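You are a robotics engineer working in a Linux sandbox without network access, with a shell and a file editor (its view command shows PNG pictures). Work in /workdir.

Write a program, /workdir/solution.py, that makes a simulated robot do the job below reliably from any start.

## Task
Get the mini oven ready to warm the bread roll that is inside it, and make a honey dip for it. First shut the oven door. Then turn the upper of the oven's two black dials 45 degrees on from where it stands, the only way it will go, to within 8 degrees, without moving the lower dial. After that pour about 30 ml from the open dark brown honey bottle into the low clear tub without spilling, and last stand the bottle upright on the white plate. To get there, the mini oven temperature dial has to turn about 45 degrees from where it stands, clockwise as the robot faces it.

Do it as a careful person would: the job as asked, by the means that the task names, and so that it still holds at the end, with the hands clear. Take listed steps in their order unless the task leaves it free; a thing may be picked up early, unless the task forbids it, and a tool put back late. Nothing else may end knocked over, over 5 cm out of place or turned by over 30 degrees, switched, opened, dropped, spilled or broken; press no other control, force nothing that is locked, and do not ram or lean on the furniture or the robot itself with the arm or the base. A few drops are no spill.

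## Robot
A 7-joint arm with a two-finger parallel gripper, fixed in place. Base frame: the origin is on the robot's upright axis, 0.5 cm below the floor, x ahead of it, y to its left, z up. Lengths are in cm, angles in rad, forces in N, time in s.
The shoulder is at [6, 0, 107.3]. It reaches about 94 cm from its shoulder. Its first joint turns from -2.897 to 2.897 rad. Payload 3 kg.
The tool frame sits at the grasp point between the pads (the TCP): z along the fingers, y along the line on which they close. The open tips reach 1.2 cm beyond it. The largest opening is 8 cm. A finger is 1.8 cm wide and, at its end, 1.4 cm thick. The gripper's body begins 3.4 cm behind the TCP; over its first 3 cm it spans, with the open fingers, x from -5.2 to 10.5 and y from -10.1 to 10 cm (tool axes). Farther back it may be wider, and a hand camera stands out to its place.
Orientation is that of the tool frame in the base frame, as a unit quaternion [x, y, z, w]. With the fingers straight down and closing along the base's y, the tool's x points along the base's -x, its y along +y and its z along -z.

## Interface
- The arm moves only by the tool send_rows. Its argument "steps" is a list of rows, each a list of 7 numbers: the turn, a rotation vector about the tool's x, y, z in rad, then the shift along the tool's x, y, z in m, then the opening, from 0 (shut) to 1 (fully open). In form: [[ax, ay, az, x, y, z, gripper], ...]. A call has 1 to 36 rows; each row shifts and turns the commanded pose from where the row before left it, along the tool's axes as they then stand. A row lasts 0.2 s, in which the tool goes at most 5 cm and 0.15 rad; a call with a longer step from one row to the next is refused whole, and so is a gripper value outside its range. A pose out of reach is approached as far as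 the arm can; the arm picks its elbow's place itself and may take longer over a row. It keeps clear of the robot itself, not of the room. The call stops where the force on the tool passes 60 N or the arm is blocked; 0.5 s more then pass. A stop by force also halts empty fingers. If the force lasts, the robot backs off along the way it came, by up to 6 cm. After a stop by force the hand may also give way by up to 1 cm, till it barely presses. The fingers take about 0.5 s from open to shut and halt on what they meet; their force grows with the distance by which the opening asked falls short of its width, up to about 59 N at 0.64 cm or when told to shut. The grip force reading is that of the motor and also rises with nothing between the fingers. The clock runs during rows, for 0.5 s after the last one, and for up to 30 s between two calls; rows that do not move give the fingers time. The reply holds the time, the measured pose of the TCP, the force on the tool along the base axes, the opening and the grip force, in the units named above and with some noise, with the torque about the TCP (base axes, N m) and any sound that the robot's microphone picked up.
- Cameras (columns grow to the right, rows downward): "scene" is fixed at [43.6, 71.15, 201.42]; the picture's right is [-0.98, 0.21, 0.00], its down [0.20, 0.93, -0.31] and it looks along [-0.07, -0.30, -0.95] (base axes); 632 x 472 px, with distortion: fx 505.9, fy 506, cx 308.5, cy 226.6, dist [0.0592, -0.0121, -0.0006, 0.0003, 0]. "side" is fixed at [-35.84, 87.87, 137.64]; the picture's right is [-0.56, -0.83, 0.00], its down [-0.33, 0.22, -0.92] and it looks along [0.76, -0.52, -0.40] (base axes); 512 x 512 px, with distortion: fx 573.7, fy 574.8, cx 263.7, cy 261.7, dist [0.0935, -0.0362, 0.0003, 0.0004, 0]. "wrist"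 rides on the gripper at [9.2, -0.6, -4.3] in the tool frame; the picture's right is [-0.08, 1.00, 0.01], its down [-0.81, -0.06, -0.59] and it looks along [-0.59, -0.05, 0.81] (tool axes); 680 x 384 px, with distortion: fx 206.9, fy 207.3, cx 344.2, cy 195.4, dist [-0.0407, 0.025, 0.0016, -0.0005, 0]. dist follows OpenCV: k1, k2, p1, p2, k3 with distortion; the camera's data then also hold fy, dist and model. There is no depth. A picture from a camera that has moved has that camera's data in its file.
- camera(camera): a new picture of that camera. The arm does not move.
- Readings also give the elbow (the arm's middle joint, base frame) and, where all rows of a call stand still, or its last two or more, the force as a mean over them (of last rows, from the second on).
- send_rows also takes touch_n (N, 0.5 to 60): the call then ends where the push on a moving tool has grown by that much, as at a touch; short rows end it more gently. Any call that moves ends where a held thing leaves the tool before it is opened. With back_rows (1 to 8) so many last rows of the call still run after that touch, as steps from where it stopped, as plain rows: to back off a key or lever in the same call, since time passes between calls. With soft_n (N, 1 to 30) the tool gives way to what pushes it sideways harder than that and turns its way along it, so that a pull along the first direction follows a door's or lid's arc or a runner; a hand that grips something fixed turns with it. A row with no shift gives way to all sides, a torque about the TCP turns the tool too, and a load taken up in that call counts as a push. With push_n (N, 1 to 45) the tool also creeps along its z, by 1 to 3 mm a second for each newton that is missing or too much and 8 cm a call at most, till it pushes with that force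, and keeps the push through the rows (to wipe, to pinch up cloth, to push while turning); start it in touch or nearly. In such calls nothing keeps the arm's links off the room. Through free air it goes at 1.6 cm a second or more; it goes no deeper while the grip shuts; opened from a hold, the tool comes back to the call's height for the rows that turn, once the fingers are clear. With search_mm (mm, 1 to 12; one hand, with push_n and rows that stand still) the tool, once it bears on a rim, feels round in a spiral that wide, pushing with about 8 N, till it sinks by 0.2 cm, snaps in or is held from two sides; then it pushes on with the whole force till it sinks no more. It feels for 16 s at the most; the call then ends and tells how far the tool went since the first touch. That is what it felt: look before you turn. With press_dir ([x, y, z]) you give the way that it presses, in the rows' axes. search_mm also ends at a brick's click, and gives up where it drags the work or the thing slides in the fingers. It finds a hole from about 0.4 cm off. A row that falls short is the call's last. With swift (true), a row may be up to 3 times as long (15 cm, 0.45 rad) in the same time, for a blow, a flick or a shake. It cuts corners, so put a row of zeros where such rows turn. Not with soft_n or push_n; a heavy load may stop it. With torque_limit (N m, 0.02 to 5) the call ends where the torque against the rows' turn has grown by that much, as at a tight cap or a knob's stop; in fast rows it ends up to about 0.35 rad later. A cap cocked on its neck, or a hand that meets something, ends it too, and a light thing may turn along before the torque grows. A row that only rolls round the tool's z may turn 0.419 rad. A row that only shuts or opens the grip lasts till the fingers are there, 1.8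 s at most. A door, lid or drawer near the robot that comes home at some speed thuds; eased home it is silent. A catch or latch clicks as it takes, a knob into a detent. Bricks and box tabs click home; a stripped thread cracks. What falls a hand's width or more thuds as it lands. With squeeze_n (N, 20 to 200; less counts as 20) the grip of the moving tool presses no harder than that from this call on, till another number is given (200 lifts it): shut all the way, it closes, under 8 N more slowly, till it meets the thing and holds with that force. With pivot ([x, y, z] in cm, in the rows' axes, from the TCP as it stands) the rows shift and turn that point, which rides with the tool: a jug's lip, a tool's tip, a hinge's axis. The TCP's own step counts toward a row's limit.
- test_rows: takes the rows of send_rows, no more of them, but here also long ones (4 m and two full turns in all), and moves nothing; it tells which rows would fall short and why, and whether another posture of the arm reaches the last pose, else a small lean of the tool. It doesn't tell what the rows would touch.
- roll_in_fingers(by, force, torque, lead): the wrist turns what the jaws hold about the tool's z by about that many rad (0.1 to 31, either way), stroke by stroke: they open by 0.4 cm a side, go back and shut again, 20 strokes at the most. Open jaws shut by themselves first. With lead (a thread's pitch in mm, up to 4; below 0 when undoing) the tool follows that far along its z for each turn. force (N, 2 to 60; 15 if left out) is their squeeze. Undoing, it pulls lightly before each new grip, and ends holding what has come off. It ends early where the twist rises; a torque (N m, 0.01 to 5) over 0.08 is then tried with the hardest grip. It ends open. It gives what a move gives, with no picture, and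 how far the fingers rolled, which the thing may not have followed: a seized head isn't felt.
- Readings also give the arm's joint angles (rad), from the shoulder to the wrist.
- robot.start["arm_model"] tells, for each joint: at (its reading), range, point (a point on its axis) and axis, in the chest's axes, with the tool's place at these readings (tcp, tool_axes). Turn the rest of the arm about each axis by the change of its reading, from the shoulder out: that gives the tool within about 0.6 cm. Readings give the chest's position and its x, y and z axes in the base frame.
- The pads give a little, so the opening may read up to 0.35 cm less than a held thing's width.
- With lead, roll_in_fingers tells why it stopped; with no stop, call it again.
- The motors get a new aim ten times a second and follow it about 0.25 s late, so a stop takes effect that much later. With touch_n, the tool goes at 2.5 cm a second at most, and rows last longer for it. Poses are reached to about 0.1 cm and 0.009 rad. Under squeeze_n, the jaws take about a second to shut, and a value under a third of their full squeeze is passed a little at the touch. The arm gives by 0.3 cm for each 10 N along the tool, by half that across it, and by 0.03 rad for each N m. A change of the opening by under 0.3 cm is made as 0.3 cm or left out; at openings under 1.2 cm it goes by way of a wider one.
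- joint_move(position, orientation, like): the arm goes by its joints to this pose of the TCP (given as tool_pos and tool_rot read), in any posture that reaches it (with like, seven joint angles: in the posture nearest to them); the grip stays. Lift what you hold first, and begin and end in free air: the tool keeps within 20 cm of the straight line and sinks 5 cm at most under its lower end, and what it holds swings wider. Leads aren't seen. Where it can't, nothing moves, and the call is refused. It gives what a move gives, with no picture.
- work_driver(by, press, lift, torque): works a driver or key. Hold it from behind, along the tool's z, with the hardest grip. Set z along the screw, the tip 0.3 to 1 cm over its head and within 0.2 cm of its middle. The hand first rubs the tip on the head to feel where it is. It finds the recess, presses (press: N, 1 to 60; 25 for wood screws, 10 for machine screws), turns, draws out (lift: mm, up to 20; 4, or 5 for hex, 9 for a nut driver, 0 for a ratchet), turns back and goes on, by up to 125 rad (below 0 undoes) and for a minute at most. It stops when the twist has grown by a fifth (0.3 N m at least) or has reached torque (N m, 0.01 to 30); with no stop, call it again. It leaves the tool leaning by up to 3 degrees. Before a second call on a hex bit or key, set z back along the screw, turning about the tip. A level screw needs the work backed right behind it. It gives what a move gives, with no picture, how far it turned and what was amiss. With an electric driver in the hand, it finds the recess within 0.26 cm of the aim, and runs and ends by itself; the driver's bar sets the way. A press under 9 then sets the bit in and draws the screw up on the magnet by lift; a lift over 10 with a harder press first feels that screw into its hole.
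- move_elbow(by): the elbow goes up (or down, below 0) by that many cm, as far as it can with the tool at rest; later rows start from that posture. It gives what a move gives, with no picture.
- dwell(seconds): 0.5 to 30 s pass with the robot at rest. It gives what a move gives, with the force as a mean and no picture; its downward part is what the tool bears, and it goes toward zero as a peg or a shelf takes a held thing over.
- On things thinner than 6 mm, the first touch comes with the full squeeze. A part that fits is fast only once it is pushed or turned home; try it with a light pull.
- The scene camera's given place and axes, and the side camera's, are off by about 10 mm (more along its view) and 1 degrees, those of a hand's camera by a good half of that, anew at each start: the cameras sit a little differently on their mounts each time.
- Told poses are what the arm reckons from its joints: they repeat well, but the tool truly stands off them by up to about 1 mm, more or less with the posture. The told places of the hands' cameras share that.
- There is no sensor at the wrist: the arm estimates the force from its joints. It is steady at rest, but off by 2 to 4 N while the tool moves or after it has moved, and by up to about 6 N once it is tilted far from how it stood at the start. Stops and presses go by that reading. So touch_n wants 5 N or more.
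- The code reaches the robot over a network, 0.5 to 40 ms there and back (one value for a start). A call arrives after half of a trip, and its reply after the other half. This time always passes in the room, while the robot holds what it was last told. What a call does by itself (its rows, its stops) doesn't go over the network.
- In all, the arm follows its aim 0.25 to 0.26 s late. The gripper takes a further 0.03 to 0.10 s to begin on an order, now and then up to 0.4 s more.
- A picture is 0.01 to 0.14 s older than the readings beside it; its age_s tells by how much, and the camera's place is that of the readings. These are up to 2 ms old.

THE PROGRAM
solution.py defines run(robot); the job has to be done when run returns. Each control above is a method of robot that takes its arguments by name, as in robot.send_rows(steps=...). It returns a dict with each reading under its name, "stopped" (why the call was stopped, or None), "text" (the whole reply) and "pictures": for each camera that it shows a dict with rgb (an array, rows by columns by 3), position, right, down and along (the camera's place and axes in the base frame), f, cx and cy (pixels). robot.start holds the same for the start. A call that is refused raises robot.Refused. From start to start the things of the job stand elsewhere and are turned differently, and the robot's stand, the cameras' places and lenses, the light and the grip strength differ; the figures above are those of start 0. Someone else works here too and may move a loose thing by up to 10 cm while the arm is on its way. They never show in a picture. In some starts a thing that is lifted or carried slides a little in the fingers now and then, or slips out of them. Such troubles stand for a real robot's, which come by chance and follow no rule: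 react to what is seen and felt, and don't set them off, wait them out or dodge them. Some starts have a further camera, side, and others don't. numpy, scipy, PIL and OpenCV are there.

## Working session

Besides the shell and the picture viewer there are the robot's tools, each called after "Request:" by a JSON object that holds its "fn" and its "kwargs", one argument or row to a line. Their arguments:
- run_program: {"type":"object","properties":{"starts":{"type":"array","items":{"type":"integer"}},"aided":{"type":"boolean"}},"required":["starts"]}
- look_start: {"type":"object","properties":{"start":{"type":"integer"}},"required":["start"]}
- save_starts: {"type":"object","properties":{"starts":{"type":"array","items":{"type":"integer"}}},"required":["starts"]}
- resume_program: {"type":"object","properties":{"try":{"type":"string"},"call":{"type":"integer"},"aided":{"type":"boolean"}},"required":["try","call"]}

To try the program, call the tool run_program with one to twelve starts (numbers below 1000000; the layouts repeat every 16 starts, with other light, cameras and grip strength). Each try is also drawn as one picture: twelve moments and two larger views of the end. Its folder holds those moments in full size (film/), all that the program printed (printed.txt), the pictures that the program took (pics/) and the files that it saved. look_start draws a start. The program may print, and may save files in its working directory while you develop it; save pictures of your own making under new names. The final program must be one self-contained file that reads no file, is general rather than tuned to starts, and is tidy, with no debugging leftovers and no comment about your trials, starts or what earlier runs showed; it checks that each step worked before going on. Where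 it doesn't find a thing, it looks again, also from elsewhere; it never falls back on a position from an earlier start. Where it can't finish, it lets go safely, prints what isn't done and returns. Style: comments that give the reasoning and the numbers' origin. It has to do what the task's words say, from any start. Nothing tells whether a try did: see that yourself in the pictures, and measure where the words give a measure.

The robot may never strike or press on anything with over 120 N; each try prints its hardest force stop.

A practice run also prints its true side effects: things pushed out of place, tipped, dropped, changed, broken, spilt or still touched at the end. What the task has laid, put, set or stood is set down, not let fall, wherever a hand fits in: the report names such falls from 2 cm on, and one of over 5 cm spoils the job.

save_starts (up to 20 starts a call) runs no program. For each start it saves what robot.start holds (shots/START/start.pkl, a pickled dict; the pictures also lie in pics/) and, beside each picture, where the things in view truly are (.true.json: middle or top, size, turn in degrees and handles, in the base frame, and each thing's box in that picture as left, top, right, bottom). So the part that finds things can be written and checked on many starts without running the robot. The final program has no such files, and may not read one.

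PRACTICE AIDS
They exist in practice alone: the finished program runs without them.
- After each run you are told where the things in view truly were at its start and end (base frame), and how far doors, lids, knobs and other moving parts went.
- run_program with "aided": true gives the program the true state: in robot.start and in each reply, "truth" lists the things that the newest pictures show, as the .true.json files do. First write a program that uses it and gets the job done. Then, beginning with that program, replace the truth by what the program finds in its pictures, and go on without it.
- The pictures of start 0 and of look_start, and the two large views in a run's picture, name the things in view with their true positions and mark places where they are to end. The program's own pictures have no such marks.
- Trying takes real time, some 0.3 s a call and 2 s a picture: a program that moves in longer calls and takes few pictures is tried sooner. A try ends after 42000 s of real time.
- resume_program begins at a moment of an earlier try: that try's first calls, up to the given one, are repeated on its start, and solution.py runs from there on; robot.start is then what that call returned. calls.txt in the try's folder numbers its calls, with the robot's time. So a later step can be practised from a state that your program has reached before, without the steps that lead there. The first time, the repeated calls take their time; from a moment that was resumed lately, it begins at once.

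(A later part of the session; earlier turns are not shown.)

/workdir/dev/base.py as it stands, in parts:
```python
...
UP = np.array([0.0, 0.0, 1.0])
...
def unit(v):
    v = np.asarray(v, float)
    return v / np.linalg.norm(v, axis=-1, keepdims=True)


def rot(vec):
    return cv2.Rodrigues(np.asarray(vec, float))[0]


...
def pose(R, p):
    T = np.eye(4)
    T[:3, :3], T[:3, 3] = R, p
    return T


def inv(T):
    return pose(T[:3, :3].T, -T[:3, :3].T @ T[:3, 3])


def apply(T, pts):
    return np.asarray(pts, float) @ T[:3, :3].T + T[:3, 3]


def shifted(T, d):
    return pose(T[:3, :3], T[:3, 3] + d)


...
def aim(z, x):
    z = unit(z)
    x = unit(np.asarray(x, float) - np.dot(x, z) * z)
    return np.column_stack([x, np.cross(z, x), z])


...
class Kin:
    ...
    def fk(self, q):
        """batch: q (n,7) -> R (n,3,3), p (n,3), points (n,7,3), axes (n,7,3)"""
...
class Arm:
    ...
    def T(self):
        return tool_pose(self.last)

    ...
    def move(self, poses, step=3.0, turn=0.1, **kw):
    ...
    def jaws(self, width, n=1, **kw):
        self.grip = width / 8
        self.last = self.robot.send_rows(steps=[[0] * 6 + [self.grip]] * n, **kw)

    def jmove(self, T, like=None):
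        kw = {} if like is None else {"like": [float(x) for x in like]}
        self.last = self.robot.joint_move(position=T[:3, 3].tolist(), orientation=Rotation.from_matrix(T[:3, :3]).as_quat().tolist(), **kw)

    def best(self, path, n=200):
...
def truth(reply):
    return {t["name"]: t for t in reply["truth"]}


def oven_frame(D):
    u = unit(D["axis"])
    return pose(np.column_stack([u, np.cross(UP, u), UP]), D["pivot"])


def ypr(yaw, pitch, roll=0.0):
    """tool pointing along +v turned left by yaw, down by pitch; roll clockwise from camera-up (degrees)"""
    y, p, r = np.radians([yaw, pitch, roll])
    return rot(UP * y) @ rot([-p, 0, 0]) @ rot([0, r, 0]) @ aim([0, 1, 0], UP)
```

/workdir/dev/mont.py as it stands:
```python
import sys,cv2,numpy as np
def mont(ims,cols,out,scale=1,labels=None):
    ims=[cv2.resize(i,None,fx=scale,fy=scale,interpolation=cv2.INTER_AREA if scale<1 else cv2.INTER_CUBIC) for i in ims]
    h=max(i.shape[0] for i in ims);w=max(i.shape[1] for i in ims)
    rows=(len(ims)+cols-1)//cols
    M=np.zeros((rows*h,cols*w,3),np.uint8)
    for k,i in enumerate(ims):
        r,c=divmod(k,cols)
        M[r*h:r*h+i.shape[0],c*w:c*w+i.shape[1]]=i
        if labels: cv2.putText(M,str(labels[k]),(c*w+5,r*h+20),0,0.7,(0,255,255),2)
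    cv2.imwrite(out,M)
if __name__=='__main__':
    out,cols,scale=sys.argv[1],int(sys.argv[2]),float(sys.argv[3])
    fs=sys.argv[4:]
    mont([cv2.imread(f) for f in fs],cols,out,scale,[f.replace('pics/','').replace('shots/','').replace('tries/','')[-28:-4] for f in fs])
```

View /workdir/viz/a.png

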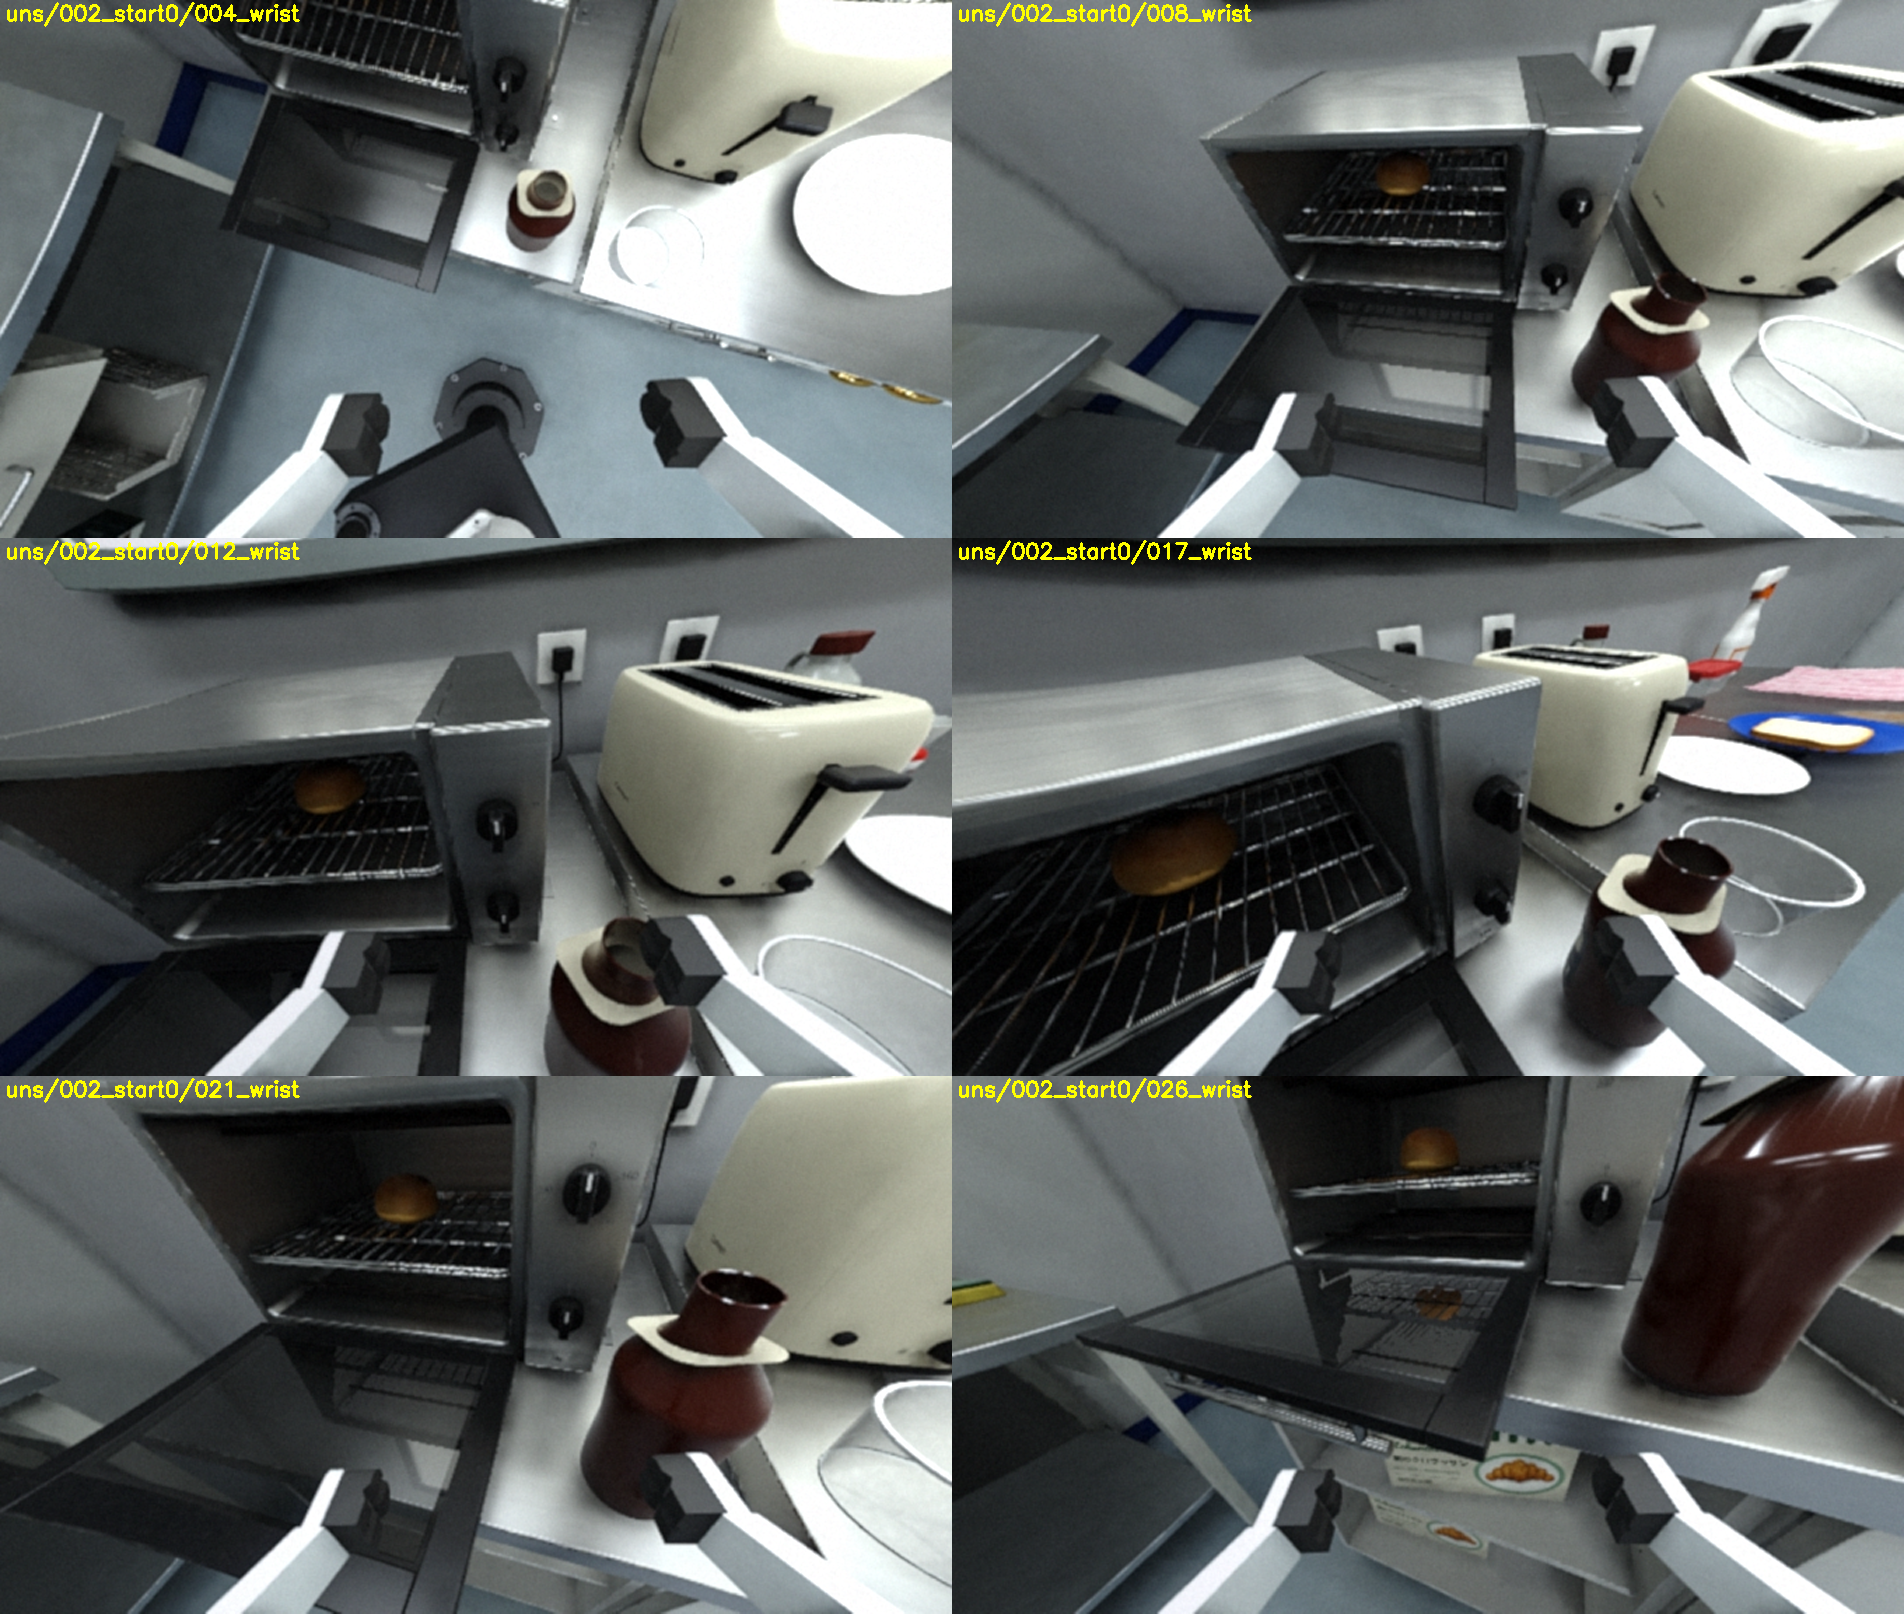

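View /workdir/runs/002_start0/film.png

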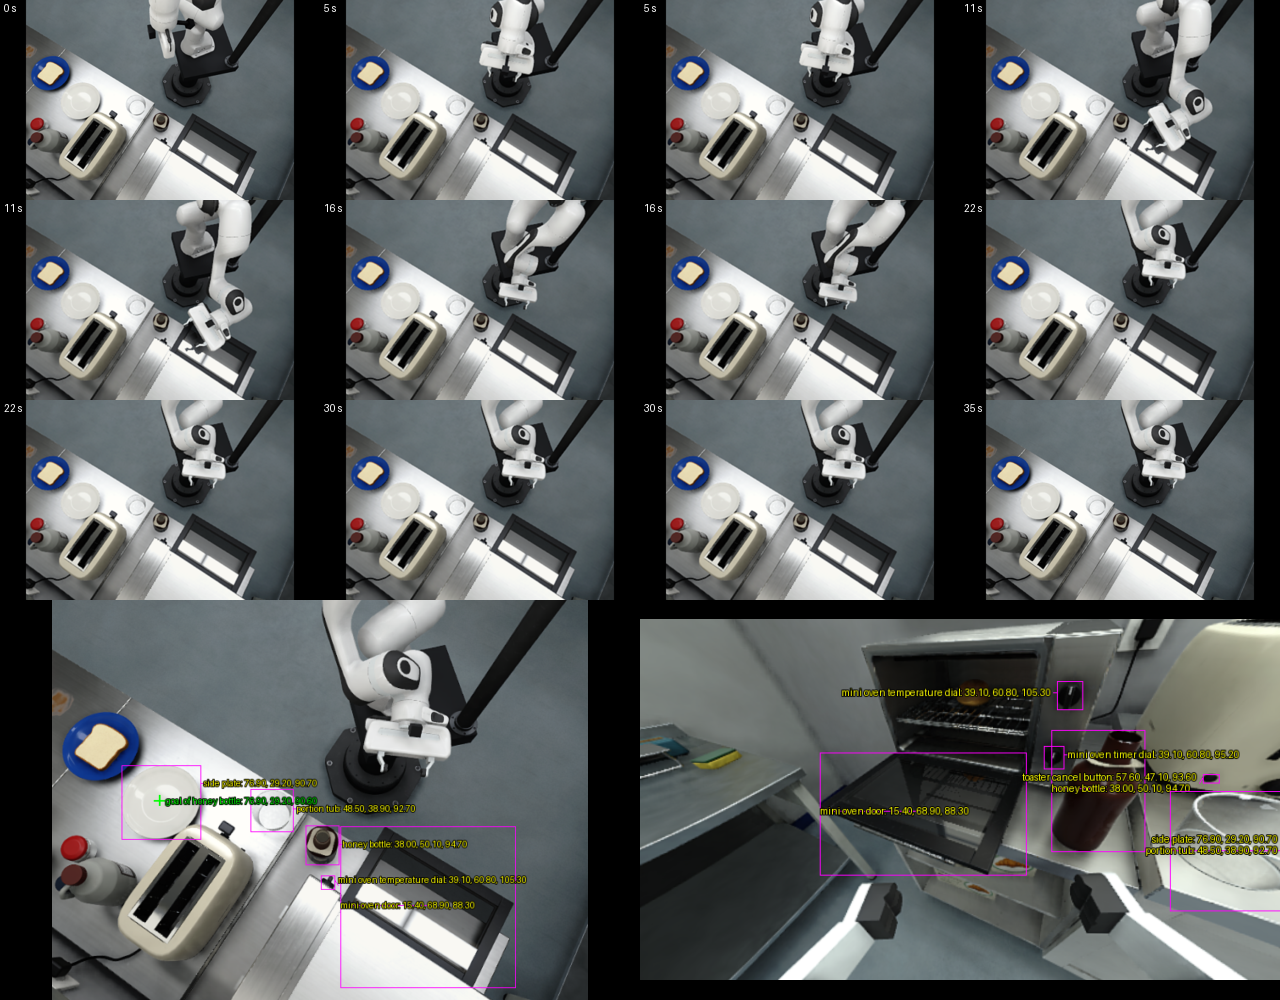

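```bash
cd /workdir && cat > dev/cam.py <<'E'
import json,sys,glob
sys.path.insert(0,'/workdir/dev')
from base import *
from scipy.optimize import least_squares
class Cam:
    def __init__(s,path):
        d=json.load(open(path[:-4]+'.json')); s.im=cv2.imread(path); s.d=d
        s.T0=pose(aim(d['along'],d['right']),d['position']); s.T=s.T0.copy()
        s.K=np.array([[d['f'],0,d['cx']],[0,d['fy'],d['cy']],[0,0,1]]); s.D=np.array(d['dist'],float)
    def corr(s,x): s.T=s.T0@pose(rot(x[3:6]),x[:3])
    def proj(s,P):
        c=apply(inv(s.T),np.atleast_2d(P))
        return cv2.projectPoints(c,np.zeros(3),np.zeros(3),s.K,s.D)[0][:,0]
    def norm(s,px):
        n=cv2.undistortPointsIter(np.array(px,float).reshape(-1,1,2),s.K,s.D,None,None,(3,50,1e-6))[:,0]
        return np.c_[n,np.ones(len(n))]
    def ray(s,px): return unit(s.norm(px)@s.T[:3,:3].T)
def tri(obs):
    A=np.zeros((3,3));b=np.zeros(3)
    for c,px in obs:
        d=c.ray(px)[0];M=np.eye(3)-np.outer(d,d);A+=M;b+=M@c.T[:3,3]
    P=np.linalg.solve(A,b)
    return P,[round(float(np.linalg.norm(c.proj(P)[0]-px)),1) for c,px in obs]
def handeye(cams):
    sift=cv2.SIFT_create(contrastThreshold=0.015);F=[]
    for c in cams:
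        k,d=sift.detectAndCompute(cv2.cvtColor(c.im,cv2.COLOR_BGR2GRAY),None);F.append((np.array([p.pt for p in k]),d))
    M=[]
    for i in range(len(cams)):
        for j in range(i):
            m=[(a.queryIdx,a.trainIdx) for a,b in cv2.BFMatcher().knnMatch(F[i][1],F[j][1],k=2) if a.distance<.8*b.distance]
            if len(m)<3: continue
            m=np.array(m);M.append([i,j,unit(cams[i].norm(F[i][0][m[:,0]])),unit(cams[j].norm(F[j][0][m[:,1]]))])
    def res(x):
        for c in cams:c.corr(x)
        r=[]
        for i,j,a,b in M:
            a=a@cams[i].T[:3,:3].T;b=b@cams[j].T[:3,:3].T;t=unit(cams[i].T[:3,3]-cams[j].T[:3,3])
            na,nb=np.cross(t,a),np.cross(t,b)
            r.append((na*b).sum(1)/np.sqrt((na**2).sum(1)+(nb**2).sum(1))*200/.4)
        return np.concatenate(r)
    x=np.zeros(6)
    for sc in (5,2,1):
        o=least_squares(lambda x:np.r_[res(x),x[:3]/.5,x[3:]/.01],x,loss='cauchy',f_scale=sc);x=o.x
    r=res(x);print('handeye',x[:3],np.degrees(x[3:]),(abs(r)<2).sum(),len(r),np.sqrt(np.diag(np.linalg.inv(o.jac.T@o.jac)))*[1,1,1,57,57,57]);return x
E
cat > dev/m1.py <<'E'
from cam import *
C={int(f.split('/')[-1][:3]):Cam(f) for f in sorted(glob.glob('/workdir/runs/002_start0/pics/*wrist.png'))}
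handeye(list(C.values()))
O=oven_frame(dict(axis=[.71,-.70,0],pivot=[26.9,74.9,87.9]))
off={4:(0,0),8:(952,0),12:(0,538),17:(952,538),21:(0,1076),26:(952,1076)}
def P(name,**k):
    obs=[(C[int(n[1:])],(np.array(p)-off[int(n[1:])]+.5)/1.4-.5) for n,p in k.items()]
    X,e=tri(obs);print(name,apply(inv(O),X)/1.025,e)
P('door FR',a4=(436,292),a8=(1516,508),a26=(1484,1449))
P('door FL',a4=(220,228),a8=(1177,443),a26=(1077,1337))
P('door HR',a4=(479,141),a8=(1515,302),a12=(466,941),a21=(514,1357),a26=(1541,1274))
P('door HL',a4=(273,93),a8=(1293,286),a21=(270,1323),a26=(1291,1262))
P('panel TR',a8=(1641,128),a12=(549,722),a17=(1540,680))
P('panel TL',a8=(1547,130),a12=(432,731),a17=(1432,706))
P('panel BR',a8=(1568,309),a12=(538,941),a21=(588,1370),a26=(1624,1286))
P('panel BL',a8=(1520,307),a12=(474,943),a21=(525,1367),a26=(1546,1283))
P('oven TL',a8=(1202,140),a4=(205,0)) 
P('oven back R',a8=(1577,54),a12=(512,653),a17=(1368,647))
P('marker',a4=(508,79),a8=(1578,205),a12=(499,826),a17=(1520,798),a21=(587,1184))
P('mouth',a4=(548,185),a8=(1684,290),a17=(1696,858),a21=(742,1288))
P('lever',a4=(808,118),a12=(865,778),a17=(1684,705))
P('browning',a4=(727,178),a8=(1818,287),a12=(797,882),a17=(1651,795))
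P('tubrim',a4=(660,245),a17=(1770,862))
E
python3 dev/m1.py; python3 dev/mont.py viz/a.png 3 1.25 runs/002_start0/pics/{009,013,018,022,027,035}_side.png
```

```text
handeye [-0.76 -0.41  1.9 ] [-1.47  1.62 -0.53] 331 4230 [0.04 0.03 0.05 0.05 0.05 0.08]
door FR [ 13.53 -23.1    1.46] [4.3, 1.4, 13.3]
door FL [-19.89 -23.17   0.99] [4.0, 5.0, 6.5]
door HR [13.57 -0.4   0.53] [0.8, 2.6, 2.0, 3.1, 1.7]
door HL [-19.63  -0.66  -0.43] [3.8, 2.0, 5.0, 1.0]
panel TR [20.75  0.49 23.49] [1.2, 1.0, 2.0]
panel TL [13.74  0.52 23.36] [2.9, 1.7, 4.3]
panel BR [21.12 -0.12 -0.15] [1.0, 1.5, 2.1, 1.1]
panel BL [14.44 -0.14 -0.65] [2.5, 2.3, 2.1, 3.2]
oven TL [-4.59 -9.72 25.45] [53.8, 68.7]
oven back R [21.17 29.9  22.76] [1.5, 0.6, 1.2]
marker [17.35 -2.34 17.86] [6.0, 2.9, 3.0, 8.9, 7.4]
mouth [23.75 -9.48 15.71] [4.7, 2.6, 10.1, 7.1]
lever [42.25  0.73 17.85] [4.7, 4.1, 2.3]
browning [45.48  1.13  6.14] [1.5, 2.8, 1.5, 1.6]
tubrim [ 38.05 -10.58   9.04] [1.7, 2.8]
```

View /workdir/viz/a.png

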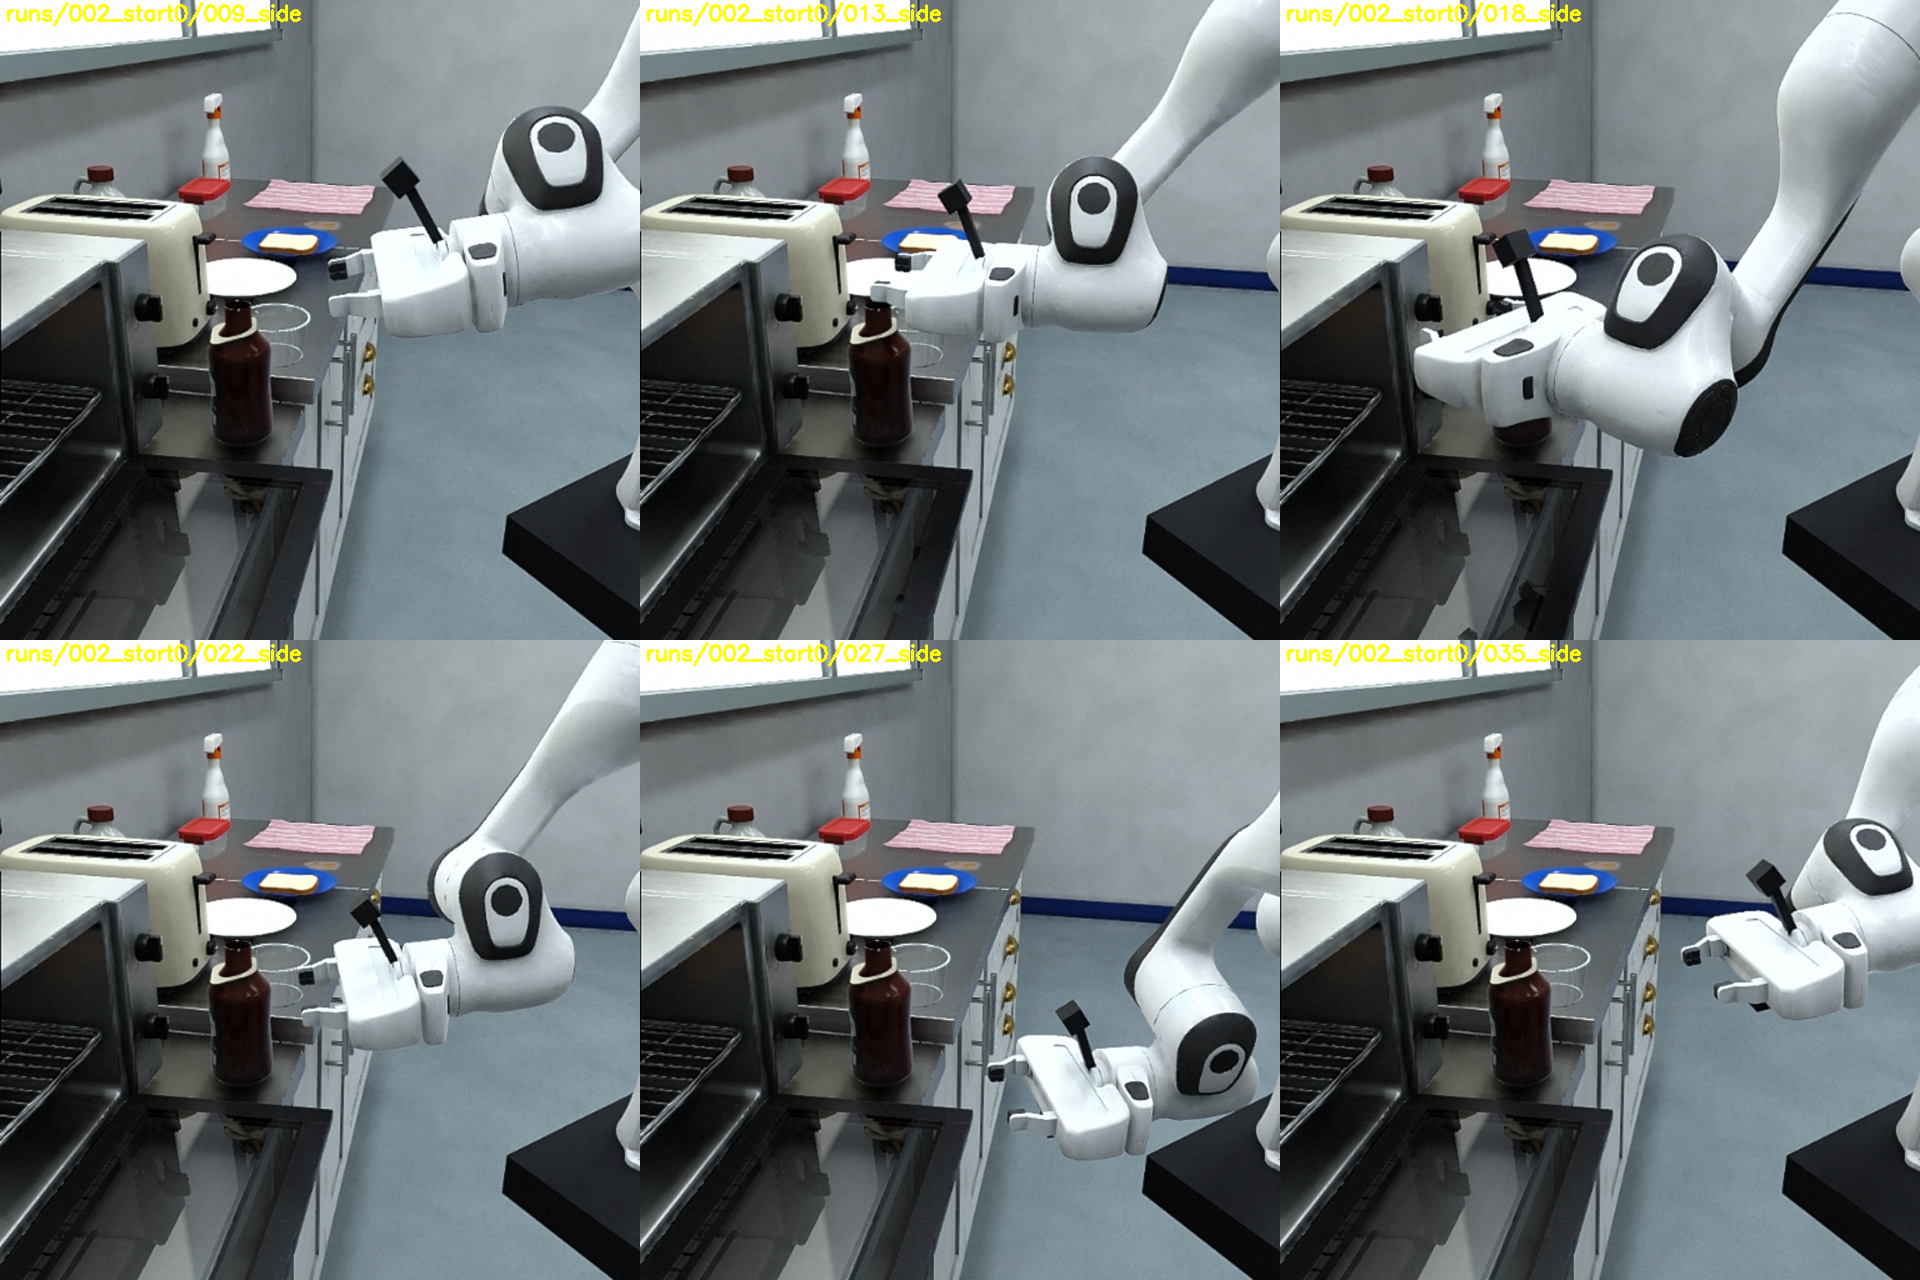

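```bash
cd /workdir && python3 - <<'E'
import re
s=open('dev/m1.py').read()
s=s.replace("handeye(list(C.values()))\n","ALL=[]\n").replace("    X,e=tri(obs);print(name,apply(inv(O),X)/1.025,e)","    ALL.append((name,obs))").replace("P('oven TL',a8=(1202,140),a4=(205,0)) \n","")
s+='''
def res(x):
    for c in C.values(): c.corr(x)
    r=[x[:3]/.5,x[3:]/.01]
    for n,obs in ALL:
        X,_=tri(obs); r+=[(c.proj(X)[0]-px)/.7 for c,px in obs]
        if n=='mouth': r+=[(X-[38,50.1,103.7])/.1]
    return np.concatenate(r)
x=least_squares(res,np.zeros(6),loss='soft_l1').x;res(x);print(x[:3],np.degrees(x[3:]))
for n,obs in ALL:
    X,e=tri(obs);print(n,apply(inv(O),X)/1.025,e)
# rectified views on planes of the oven frame
def rect(c,o,a,b,ra,rb,k=30):
    A,B=np.meshgrid(np.arange(ra[0],ra[1],1/k),np.arange(rb[1],rb[0],-1/k))
    Pw=apply(O,1.025*(np.array(o)+A[...,None]*a+B[...,None]*b).reshape(-1,3))
    px=c.proj(Pw).reshape(*A.shape,2).astype('f')
    im=cv2.remap(c.im,px[...,0],px[...,1],cv2.INTER_CUBIC);im=(255*(im/255.)**.6).astype('u1')
    for x in range(int(ra[0]),int(ra[1])+1):
        for y in range(int(rb[0]),int(rb[1])+1):
            cv2.circle(im,(int((x-ra[0])*k),int((rb[1]-y)*k)),2 if x%5==0 and y%5==0 else 1,(0,255,0) if x%5 and y%5 else (0,255,255),-1)
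    return im
from mont import mont
b=apply(inv(O),[38,50.1,85.6])/1.025
ims=[]
for n in (21,26,30,34):
    d=unit(np.cross(O[:3,:3].T@(np.array([38,50.1,85.6])-C[n].T[:3,3]),UP));print(n,apply(inv(O),C[n].T[:3,3]))
    if n in(34,26): ims.append(rect(C[n],b,d,UP,(-6,6),(-1,20)))
S=Cam('/workdir/runs/002_start0/pics/035_side.png')
d=unit(np.cross(O[:3,:3].T@(np.array([38,50.1,85.6])-S.T[:3,3]),UP))
ims.append(rect(S,b,d,UP,(-6,6),(-1,20)))
ims.append(rect(C[21],[0,-1.4,0],[1,0,0],UP,(12,24),(4,25)))
ims.append(rect(S,[18.1,0,0],[0,1,0],UP,(-7,5),(4,25)))
mont(ims,5,'/workdir/viz/a.png')
'''
open('dev/m1.py','w').write(s)
E
python3 dev/m1.py
```

```text
[0.36 0.48 1.09] [-0.02 -0.01  0.24]
door FR [ 13.76 -23.19   0.77] [0.8, 1.1, 1.7]
door FL [-21.49 -23.29   1.03] [0.2, 0.8, 0.6]
door HR [13.72 -0.1   0.25] [2.5, 1.9, 1.3, 2.6, 1.8]
door HL [-21.29   0.25  -0.12] [1.7, 0.5, 2.5, 0.4]
panel TR [21.51 -0.14 23.39] [0.6, 0.9, 0.5]
panel TL [14.39  0.05 23.35] [0.9, 0.7, 1.0]
panel BR [21.41 -0.19 -0.43] [0.5, 0.4, 1.3, 2.1]
panel BL [14.65 -0.27 -0.71] [1.3, 1.9, 2.1, 0.6]
oven back R [21.63 30.19 23.42] [0.1, 0.7, 0.7]
marker [18.08 -2.42 17.65] [2.1, 2.8, 1.7, 4.2, 2.4]
mouth [24.49 -9.85 15.31] [1.3, 1.7, 1.7, 1.5]
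lever [43.6   0.71 17.19] [0.5, 0.4, 0.5]
browning [46.44  1.43  5.04] [0.4, 0.6, 0.8, 0.5]
tubrim [ 38.87 -10.75   8.12] [3.3, 5.8]
21 [ 17.2  -23.54  22.66]
26 [ 15.88 -31.58  11.68]
30 [ 12.61 -38.24  28.75]
34 [ 18.03 -36.    26.45]
```

View /workdir/viz/a.png

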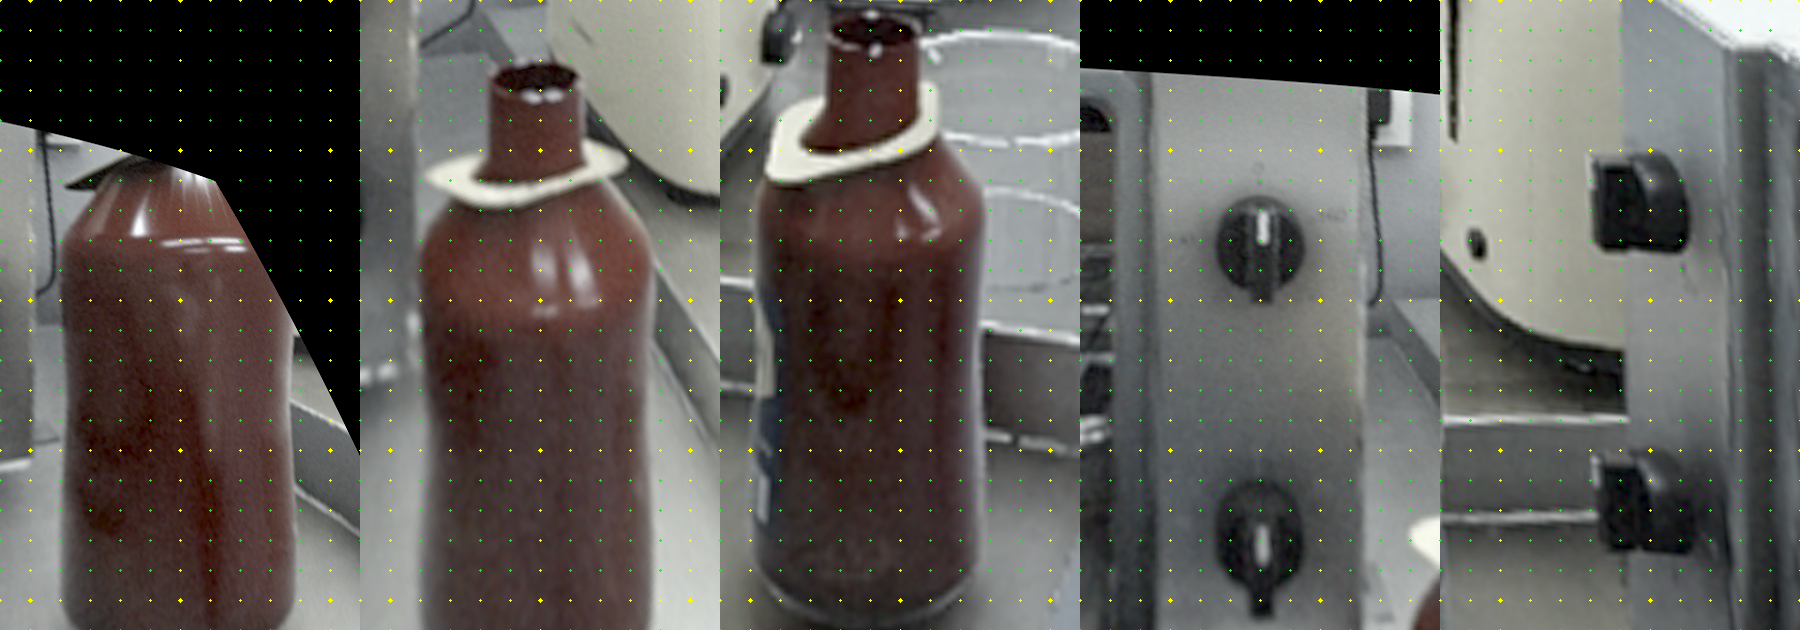

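```bash
cd /workdir
cat > dev/e2.py <<'E'
def run(robot):
    arm = Arm(robot)
    tr = truth(robot.start)
    O = oven_frame(tr["mini oven door"])
    B = tr["honey bottle"]; s = B["size"][2]/17.7
    foot = np.array([*B["centre"][:2], B["foot_top_z"][0]])
    tub = np.array([*tr["portion tub"]["centre"][:2], tr["portion tub"]["foot_top_z"][0]])
    R = O[:3,:3] @ ypr(10, 0, 0)
    z = R[:,2]
    G = pose(R, foot + UP*6.8*s - 0.45*z)
    pre = shifted(G, -7*z); high = shifted(pre, UP*28)
    lipT = np.array([(17.7-6.8)*s, 1.5*s, .45])
    def pourpose(a):
        Rp = rot(z*np.radians(a)) @ R
        p = tub - Rp@lipT; p[2] = tub[2] + 12.5
        return pose(Rp, p)
    up = shifted(G, UP*16)
    path=[high, shifted(pre,UP*14), pre, G, up]+[pourpose(a) for a in (30,50,70,90,110)]
    arm.jmove(high, arm.best(path))
    def show(n):
        r=robot.dwell(seconds=2); print(n, r['time'], r['mean force'], r['moment'], r['width'], r['grip_force'], arm.q)
    arm.move(pre); show('pre')
    robot.camera(camera='wrist')
    arm.move(G, 1, touch_n=6); show('G'); print(arm.T[:3,3]-G[:3,3])
    r=robot.camera(camera='wrist'); print(truth(r).get('honey bottle'))
    arm.jaws(0, squeeze_n=200); show('closed')
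    arm.move(shifted(G,UP*1),1); show('lift')
    arm.move(up,2); show('up')
    r=robot.camera(camera='wrist'); print(truth(r).get('honey bottle'))
    arm.move(shifted(pourpose(30),UP*2),2); show('30')
    for a in range(40,100,3):
        arm.move(pourpose(a),1,.04)
        show(a);show(a)
        r=robot.camera(camera='side'); t=truth(r); print(t.get('honey bottle'), t.get('portion tub'))
        if a>55: robot.camera(camera='wrist')
    arm.move([pourpose(a) for a in (80,60,40)],1,.06); show('back')
E
cat dev/base.py dev/e2.py > solution.py
```

```text
(no output)
```

Request:
{"fn": "run_program", "kwargs": {
  "starts": [0],
  "aided": true
}}

```text
start 0: the program crashed; ended at 0 s after 1 calls; force stops 0; side effects: none; picture: runs/003_start0/film.png
truly, at the start (base frame, cm): mini oven door middle [15.4, 68.9, 88.3], turned to 88.0 degrees (shut 0.0, open 88.0); mini oven temperature dial middle [39.1, 60.8, 105.3], turned to 0.0 degrees (shut 0.0, open 270.0); honey bottle middle [38.0, 50.1, 94.7], turned 160.0 degrees; portion tub middle [48.5, 38.9, 92.7], turned -37.0 degrees; side plate middle [76.9, 29.2, 90.7], turned 52.0 degrees
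truly, at the end (base frame, cm): mini oven door middle [15.4, 68.9, 88.3], turned to 88.0 degrees (shut 0.0, open 88.0); mini oven temperature dial middle [39.1, 60.8, 105.3], turned to 0.0 degrees (shut 0.0, open 270.0); honey bottle middle [38.0, 50.1, 94.7], turned 160.0 degrees; portion tub middle [48.5, 38.9, 92.7], turned -37.0 degrees; side plate middle [76.9, 29.2, 90.7], turned 52.0 degrees
truly, parts that move: mini oven door turns from 0 (shut) to 88 (open) degrees: 88 at the start, 88 to 88 on the way, 88 at the end; mini oven temperature dial turns from 0 (shut) to 270 (open) degrees: 0 at the start, 0 to 0 on the way, 0 at the end
best 0 [-0.1  -0.96  1.07  2.54  2.8   0.58  1.11] 0.0 125.01868956083102
Traceback (most recent call last):
  File "solution.py", line 192, in run
    arm.jmove(high, arm.best(path))
    ~~~~~~~~~^^^^^^^^^^^^^^^^^^^^^^
  File "solution.py", line 145, in jmove
    self.last = self.robot.joint_move(position=T[:3, 3].tolist(), orientation=Rotation.from_matrix(T[:3, :3]).as_quat().tolist(), **kw)
                ~~~~~~~~~~~~~~~~~~~~~^^^^^^^^^^^^^^^^^^^^^^^^^^^^^^^^^^^^^^^^^^^^^^^^^^^^^^^^^^^^^^^^^^^^^^^^^^^^^^^^^^^^^^^^^^^^^^^^^^
Refused: it found no way there; nothing moved
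```

```bash
cd /workdir && cat > dev/m2.py <<'E'
from cam import *
from mont import mont
def body(kin,q):
    R,p,P,A=kin.fk(q)
    S,E,W=P[:,1],P[:,3],P[:,4]
    L=[(S+7*A[:,1],6.3),(S-7*A[:,1],6.3),(S+11*A[:,2]+4*A[:,1],6.3),(S+19*A[:,2],6),(S+26*A[:,2],6),(E+5.5*A[:,3],5.8),(E-5.5*A[:,3],5.8),
       (W-32*A[:,4],6),(W-24*A[:,4],6),(W-16*A[:,4]+5*A[:,5],4),(W-9*A[:,4]+9*A[:,5],3.5),(W+7.5*A[:,5],5.3),(W,5.3),
       (p-22.5*R[:,:,2],5.3),(p-17*R[:,:,2],4.6),(p-12.5*R[:,:,2],4.5),(p+R@[-4.6,-4.6,-12.3],2.8)]
    return np.stack([l[0] for l in L],1),np.array([l[1] for l in L])
if __name__=='__main__':
    C={s:Cam(f'/workdir/shots/{s}/pics/000_scene.png') for s in range(18)}
    def P(name,*obs):
        X,e=tri([(C[s],np.array([x%632,y%472],float)) for s,x,y in obs]);print(name,X,e)
    def Z(name,s,x,y,z):
        c=C[s];d=c.ray([x%632,y%472])[0];print(name,s,c.T[:3,3]+d*(z-c.T[2,3])/d[2])
    for o in [(0,484,150),(5,1744,673),(6,536,122),(7,955,416),(9,289,570),(11,1310,808),(12,273,112),(16,864,537)]: Z('pole',*o,75)
    for o in [(5,1623,582),(5,1748,580),(5,1761,693),(5,1626,698),(7,944,293),(7,937,433),(7,1069,438),(0,502,164),(0,371,183),(6,387,7),(6,395,150),(6,549,139)]: Z('plate',*o,74)
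    for z in (120,150,170):
      for o in [(0,590,0),(5,1896,520),(9,286,472),(12,250,0),(15,118,805)]: Z('pole',*o,z)
    ims=[]
    for s,cam in [(2,'scene'),(4,'scene'),(15,'scene'),(7,'scene'),(1,'side'),(3,'side')]:
        d=pickle.load(open(f'/workdir/shots/{s}/start.pkl','rb'));k=Kin(d);c=Cam(f'/workdir/shots/{s}/pics/000_{cam}.png')
        X,r=body(k,d['joint angles']);im=c.im.copy()
        for x,rr in zip(X[0],r):
            cv2.circle(im,tuple(c.proj(x)[0].astype(int)),int(c.K[0,0]*rr/apply(inv(c.T),x)[2]),(0,0,255),1)
        ims.append(im)
    mont(ims,3,'/workdir/viz/a.png')
E
python3 dev/m2.py
```

```text
pole 0 [-16.92  19.7   75.  ]
pole 5 [-14.43  15.95  75.  ]
pole 6 [-14.01  20.6   75.  ]
pole 7 [-13.97  17.55  75.  ]
pole 9 [-15.79  16.82  75.  ]
pole 11 [-19.17  15.14  75.  ]
pole 12 [-15.73  15.45  75.  ]
pole 16 [-19.18  15.5   75.  ]
plate 5 [ 17.93 -12.62  74.  ]
plate 5 [-18.11 -13.02  74.  ]
plate 5 [-18.81  21.35  74.  ]
plate 5 [17.64 22.89 74.  ]
plate 7 [17.98 21.86 74.  ]
plate 7 [-18.53  22.11  74.  ]
plate 7 [-17.76 -12.46  74.  ]
plate 0 [-20.8  24.4  74. ]
plate 0 [15.42 22.08 74.  ]
plate 6 [ 17.84 -10.3   74.  ]
plate 6 [18.72 24.57 74.  ]
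plate 6 [-16.95  24.56  74.  ]
pole 0 [-24.72  12.16 120.  ]
pole 5 [ 88.28   3.75 120.  ]
pole 9 [-13.38  19.56 120.  ]
pole 12 [-19.45  17.45 120.  ]
pole 15 [-22.01  19.99 120.  ]
pole 0 [  0.45  33.89 150.  ]
pole 5 [ 65.28  26.51 150.  ]
pole 9 [ 15.95  27.04 150.  ]
pole 12 [  2.96  23.19 150.  ]
pole 15 [ -8.14  12.15 150.  ]
pole 0 [ 17.24  48.38 170.  ]
pole 5 [ 49.95  41.67 170.  ]
pole 9 [ 35.5   32.02 170.  ]
pole 12 [ 17.9   27.01 170.  ]
pole 15 [  1.11   6.93 170.  ]
```

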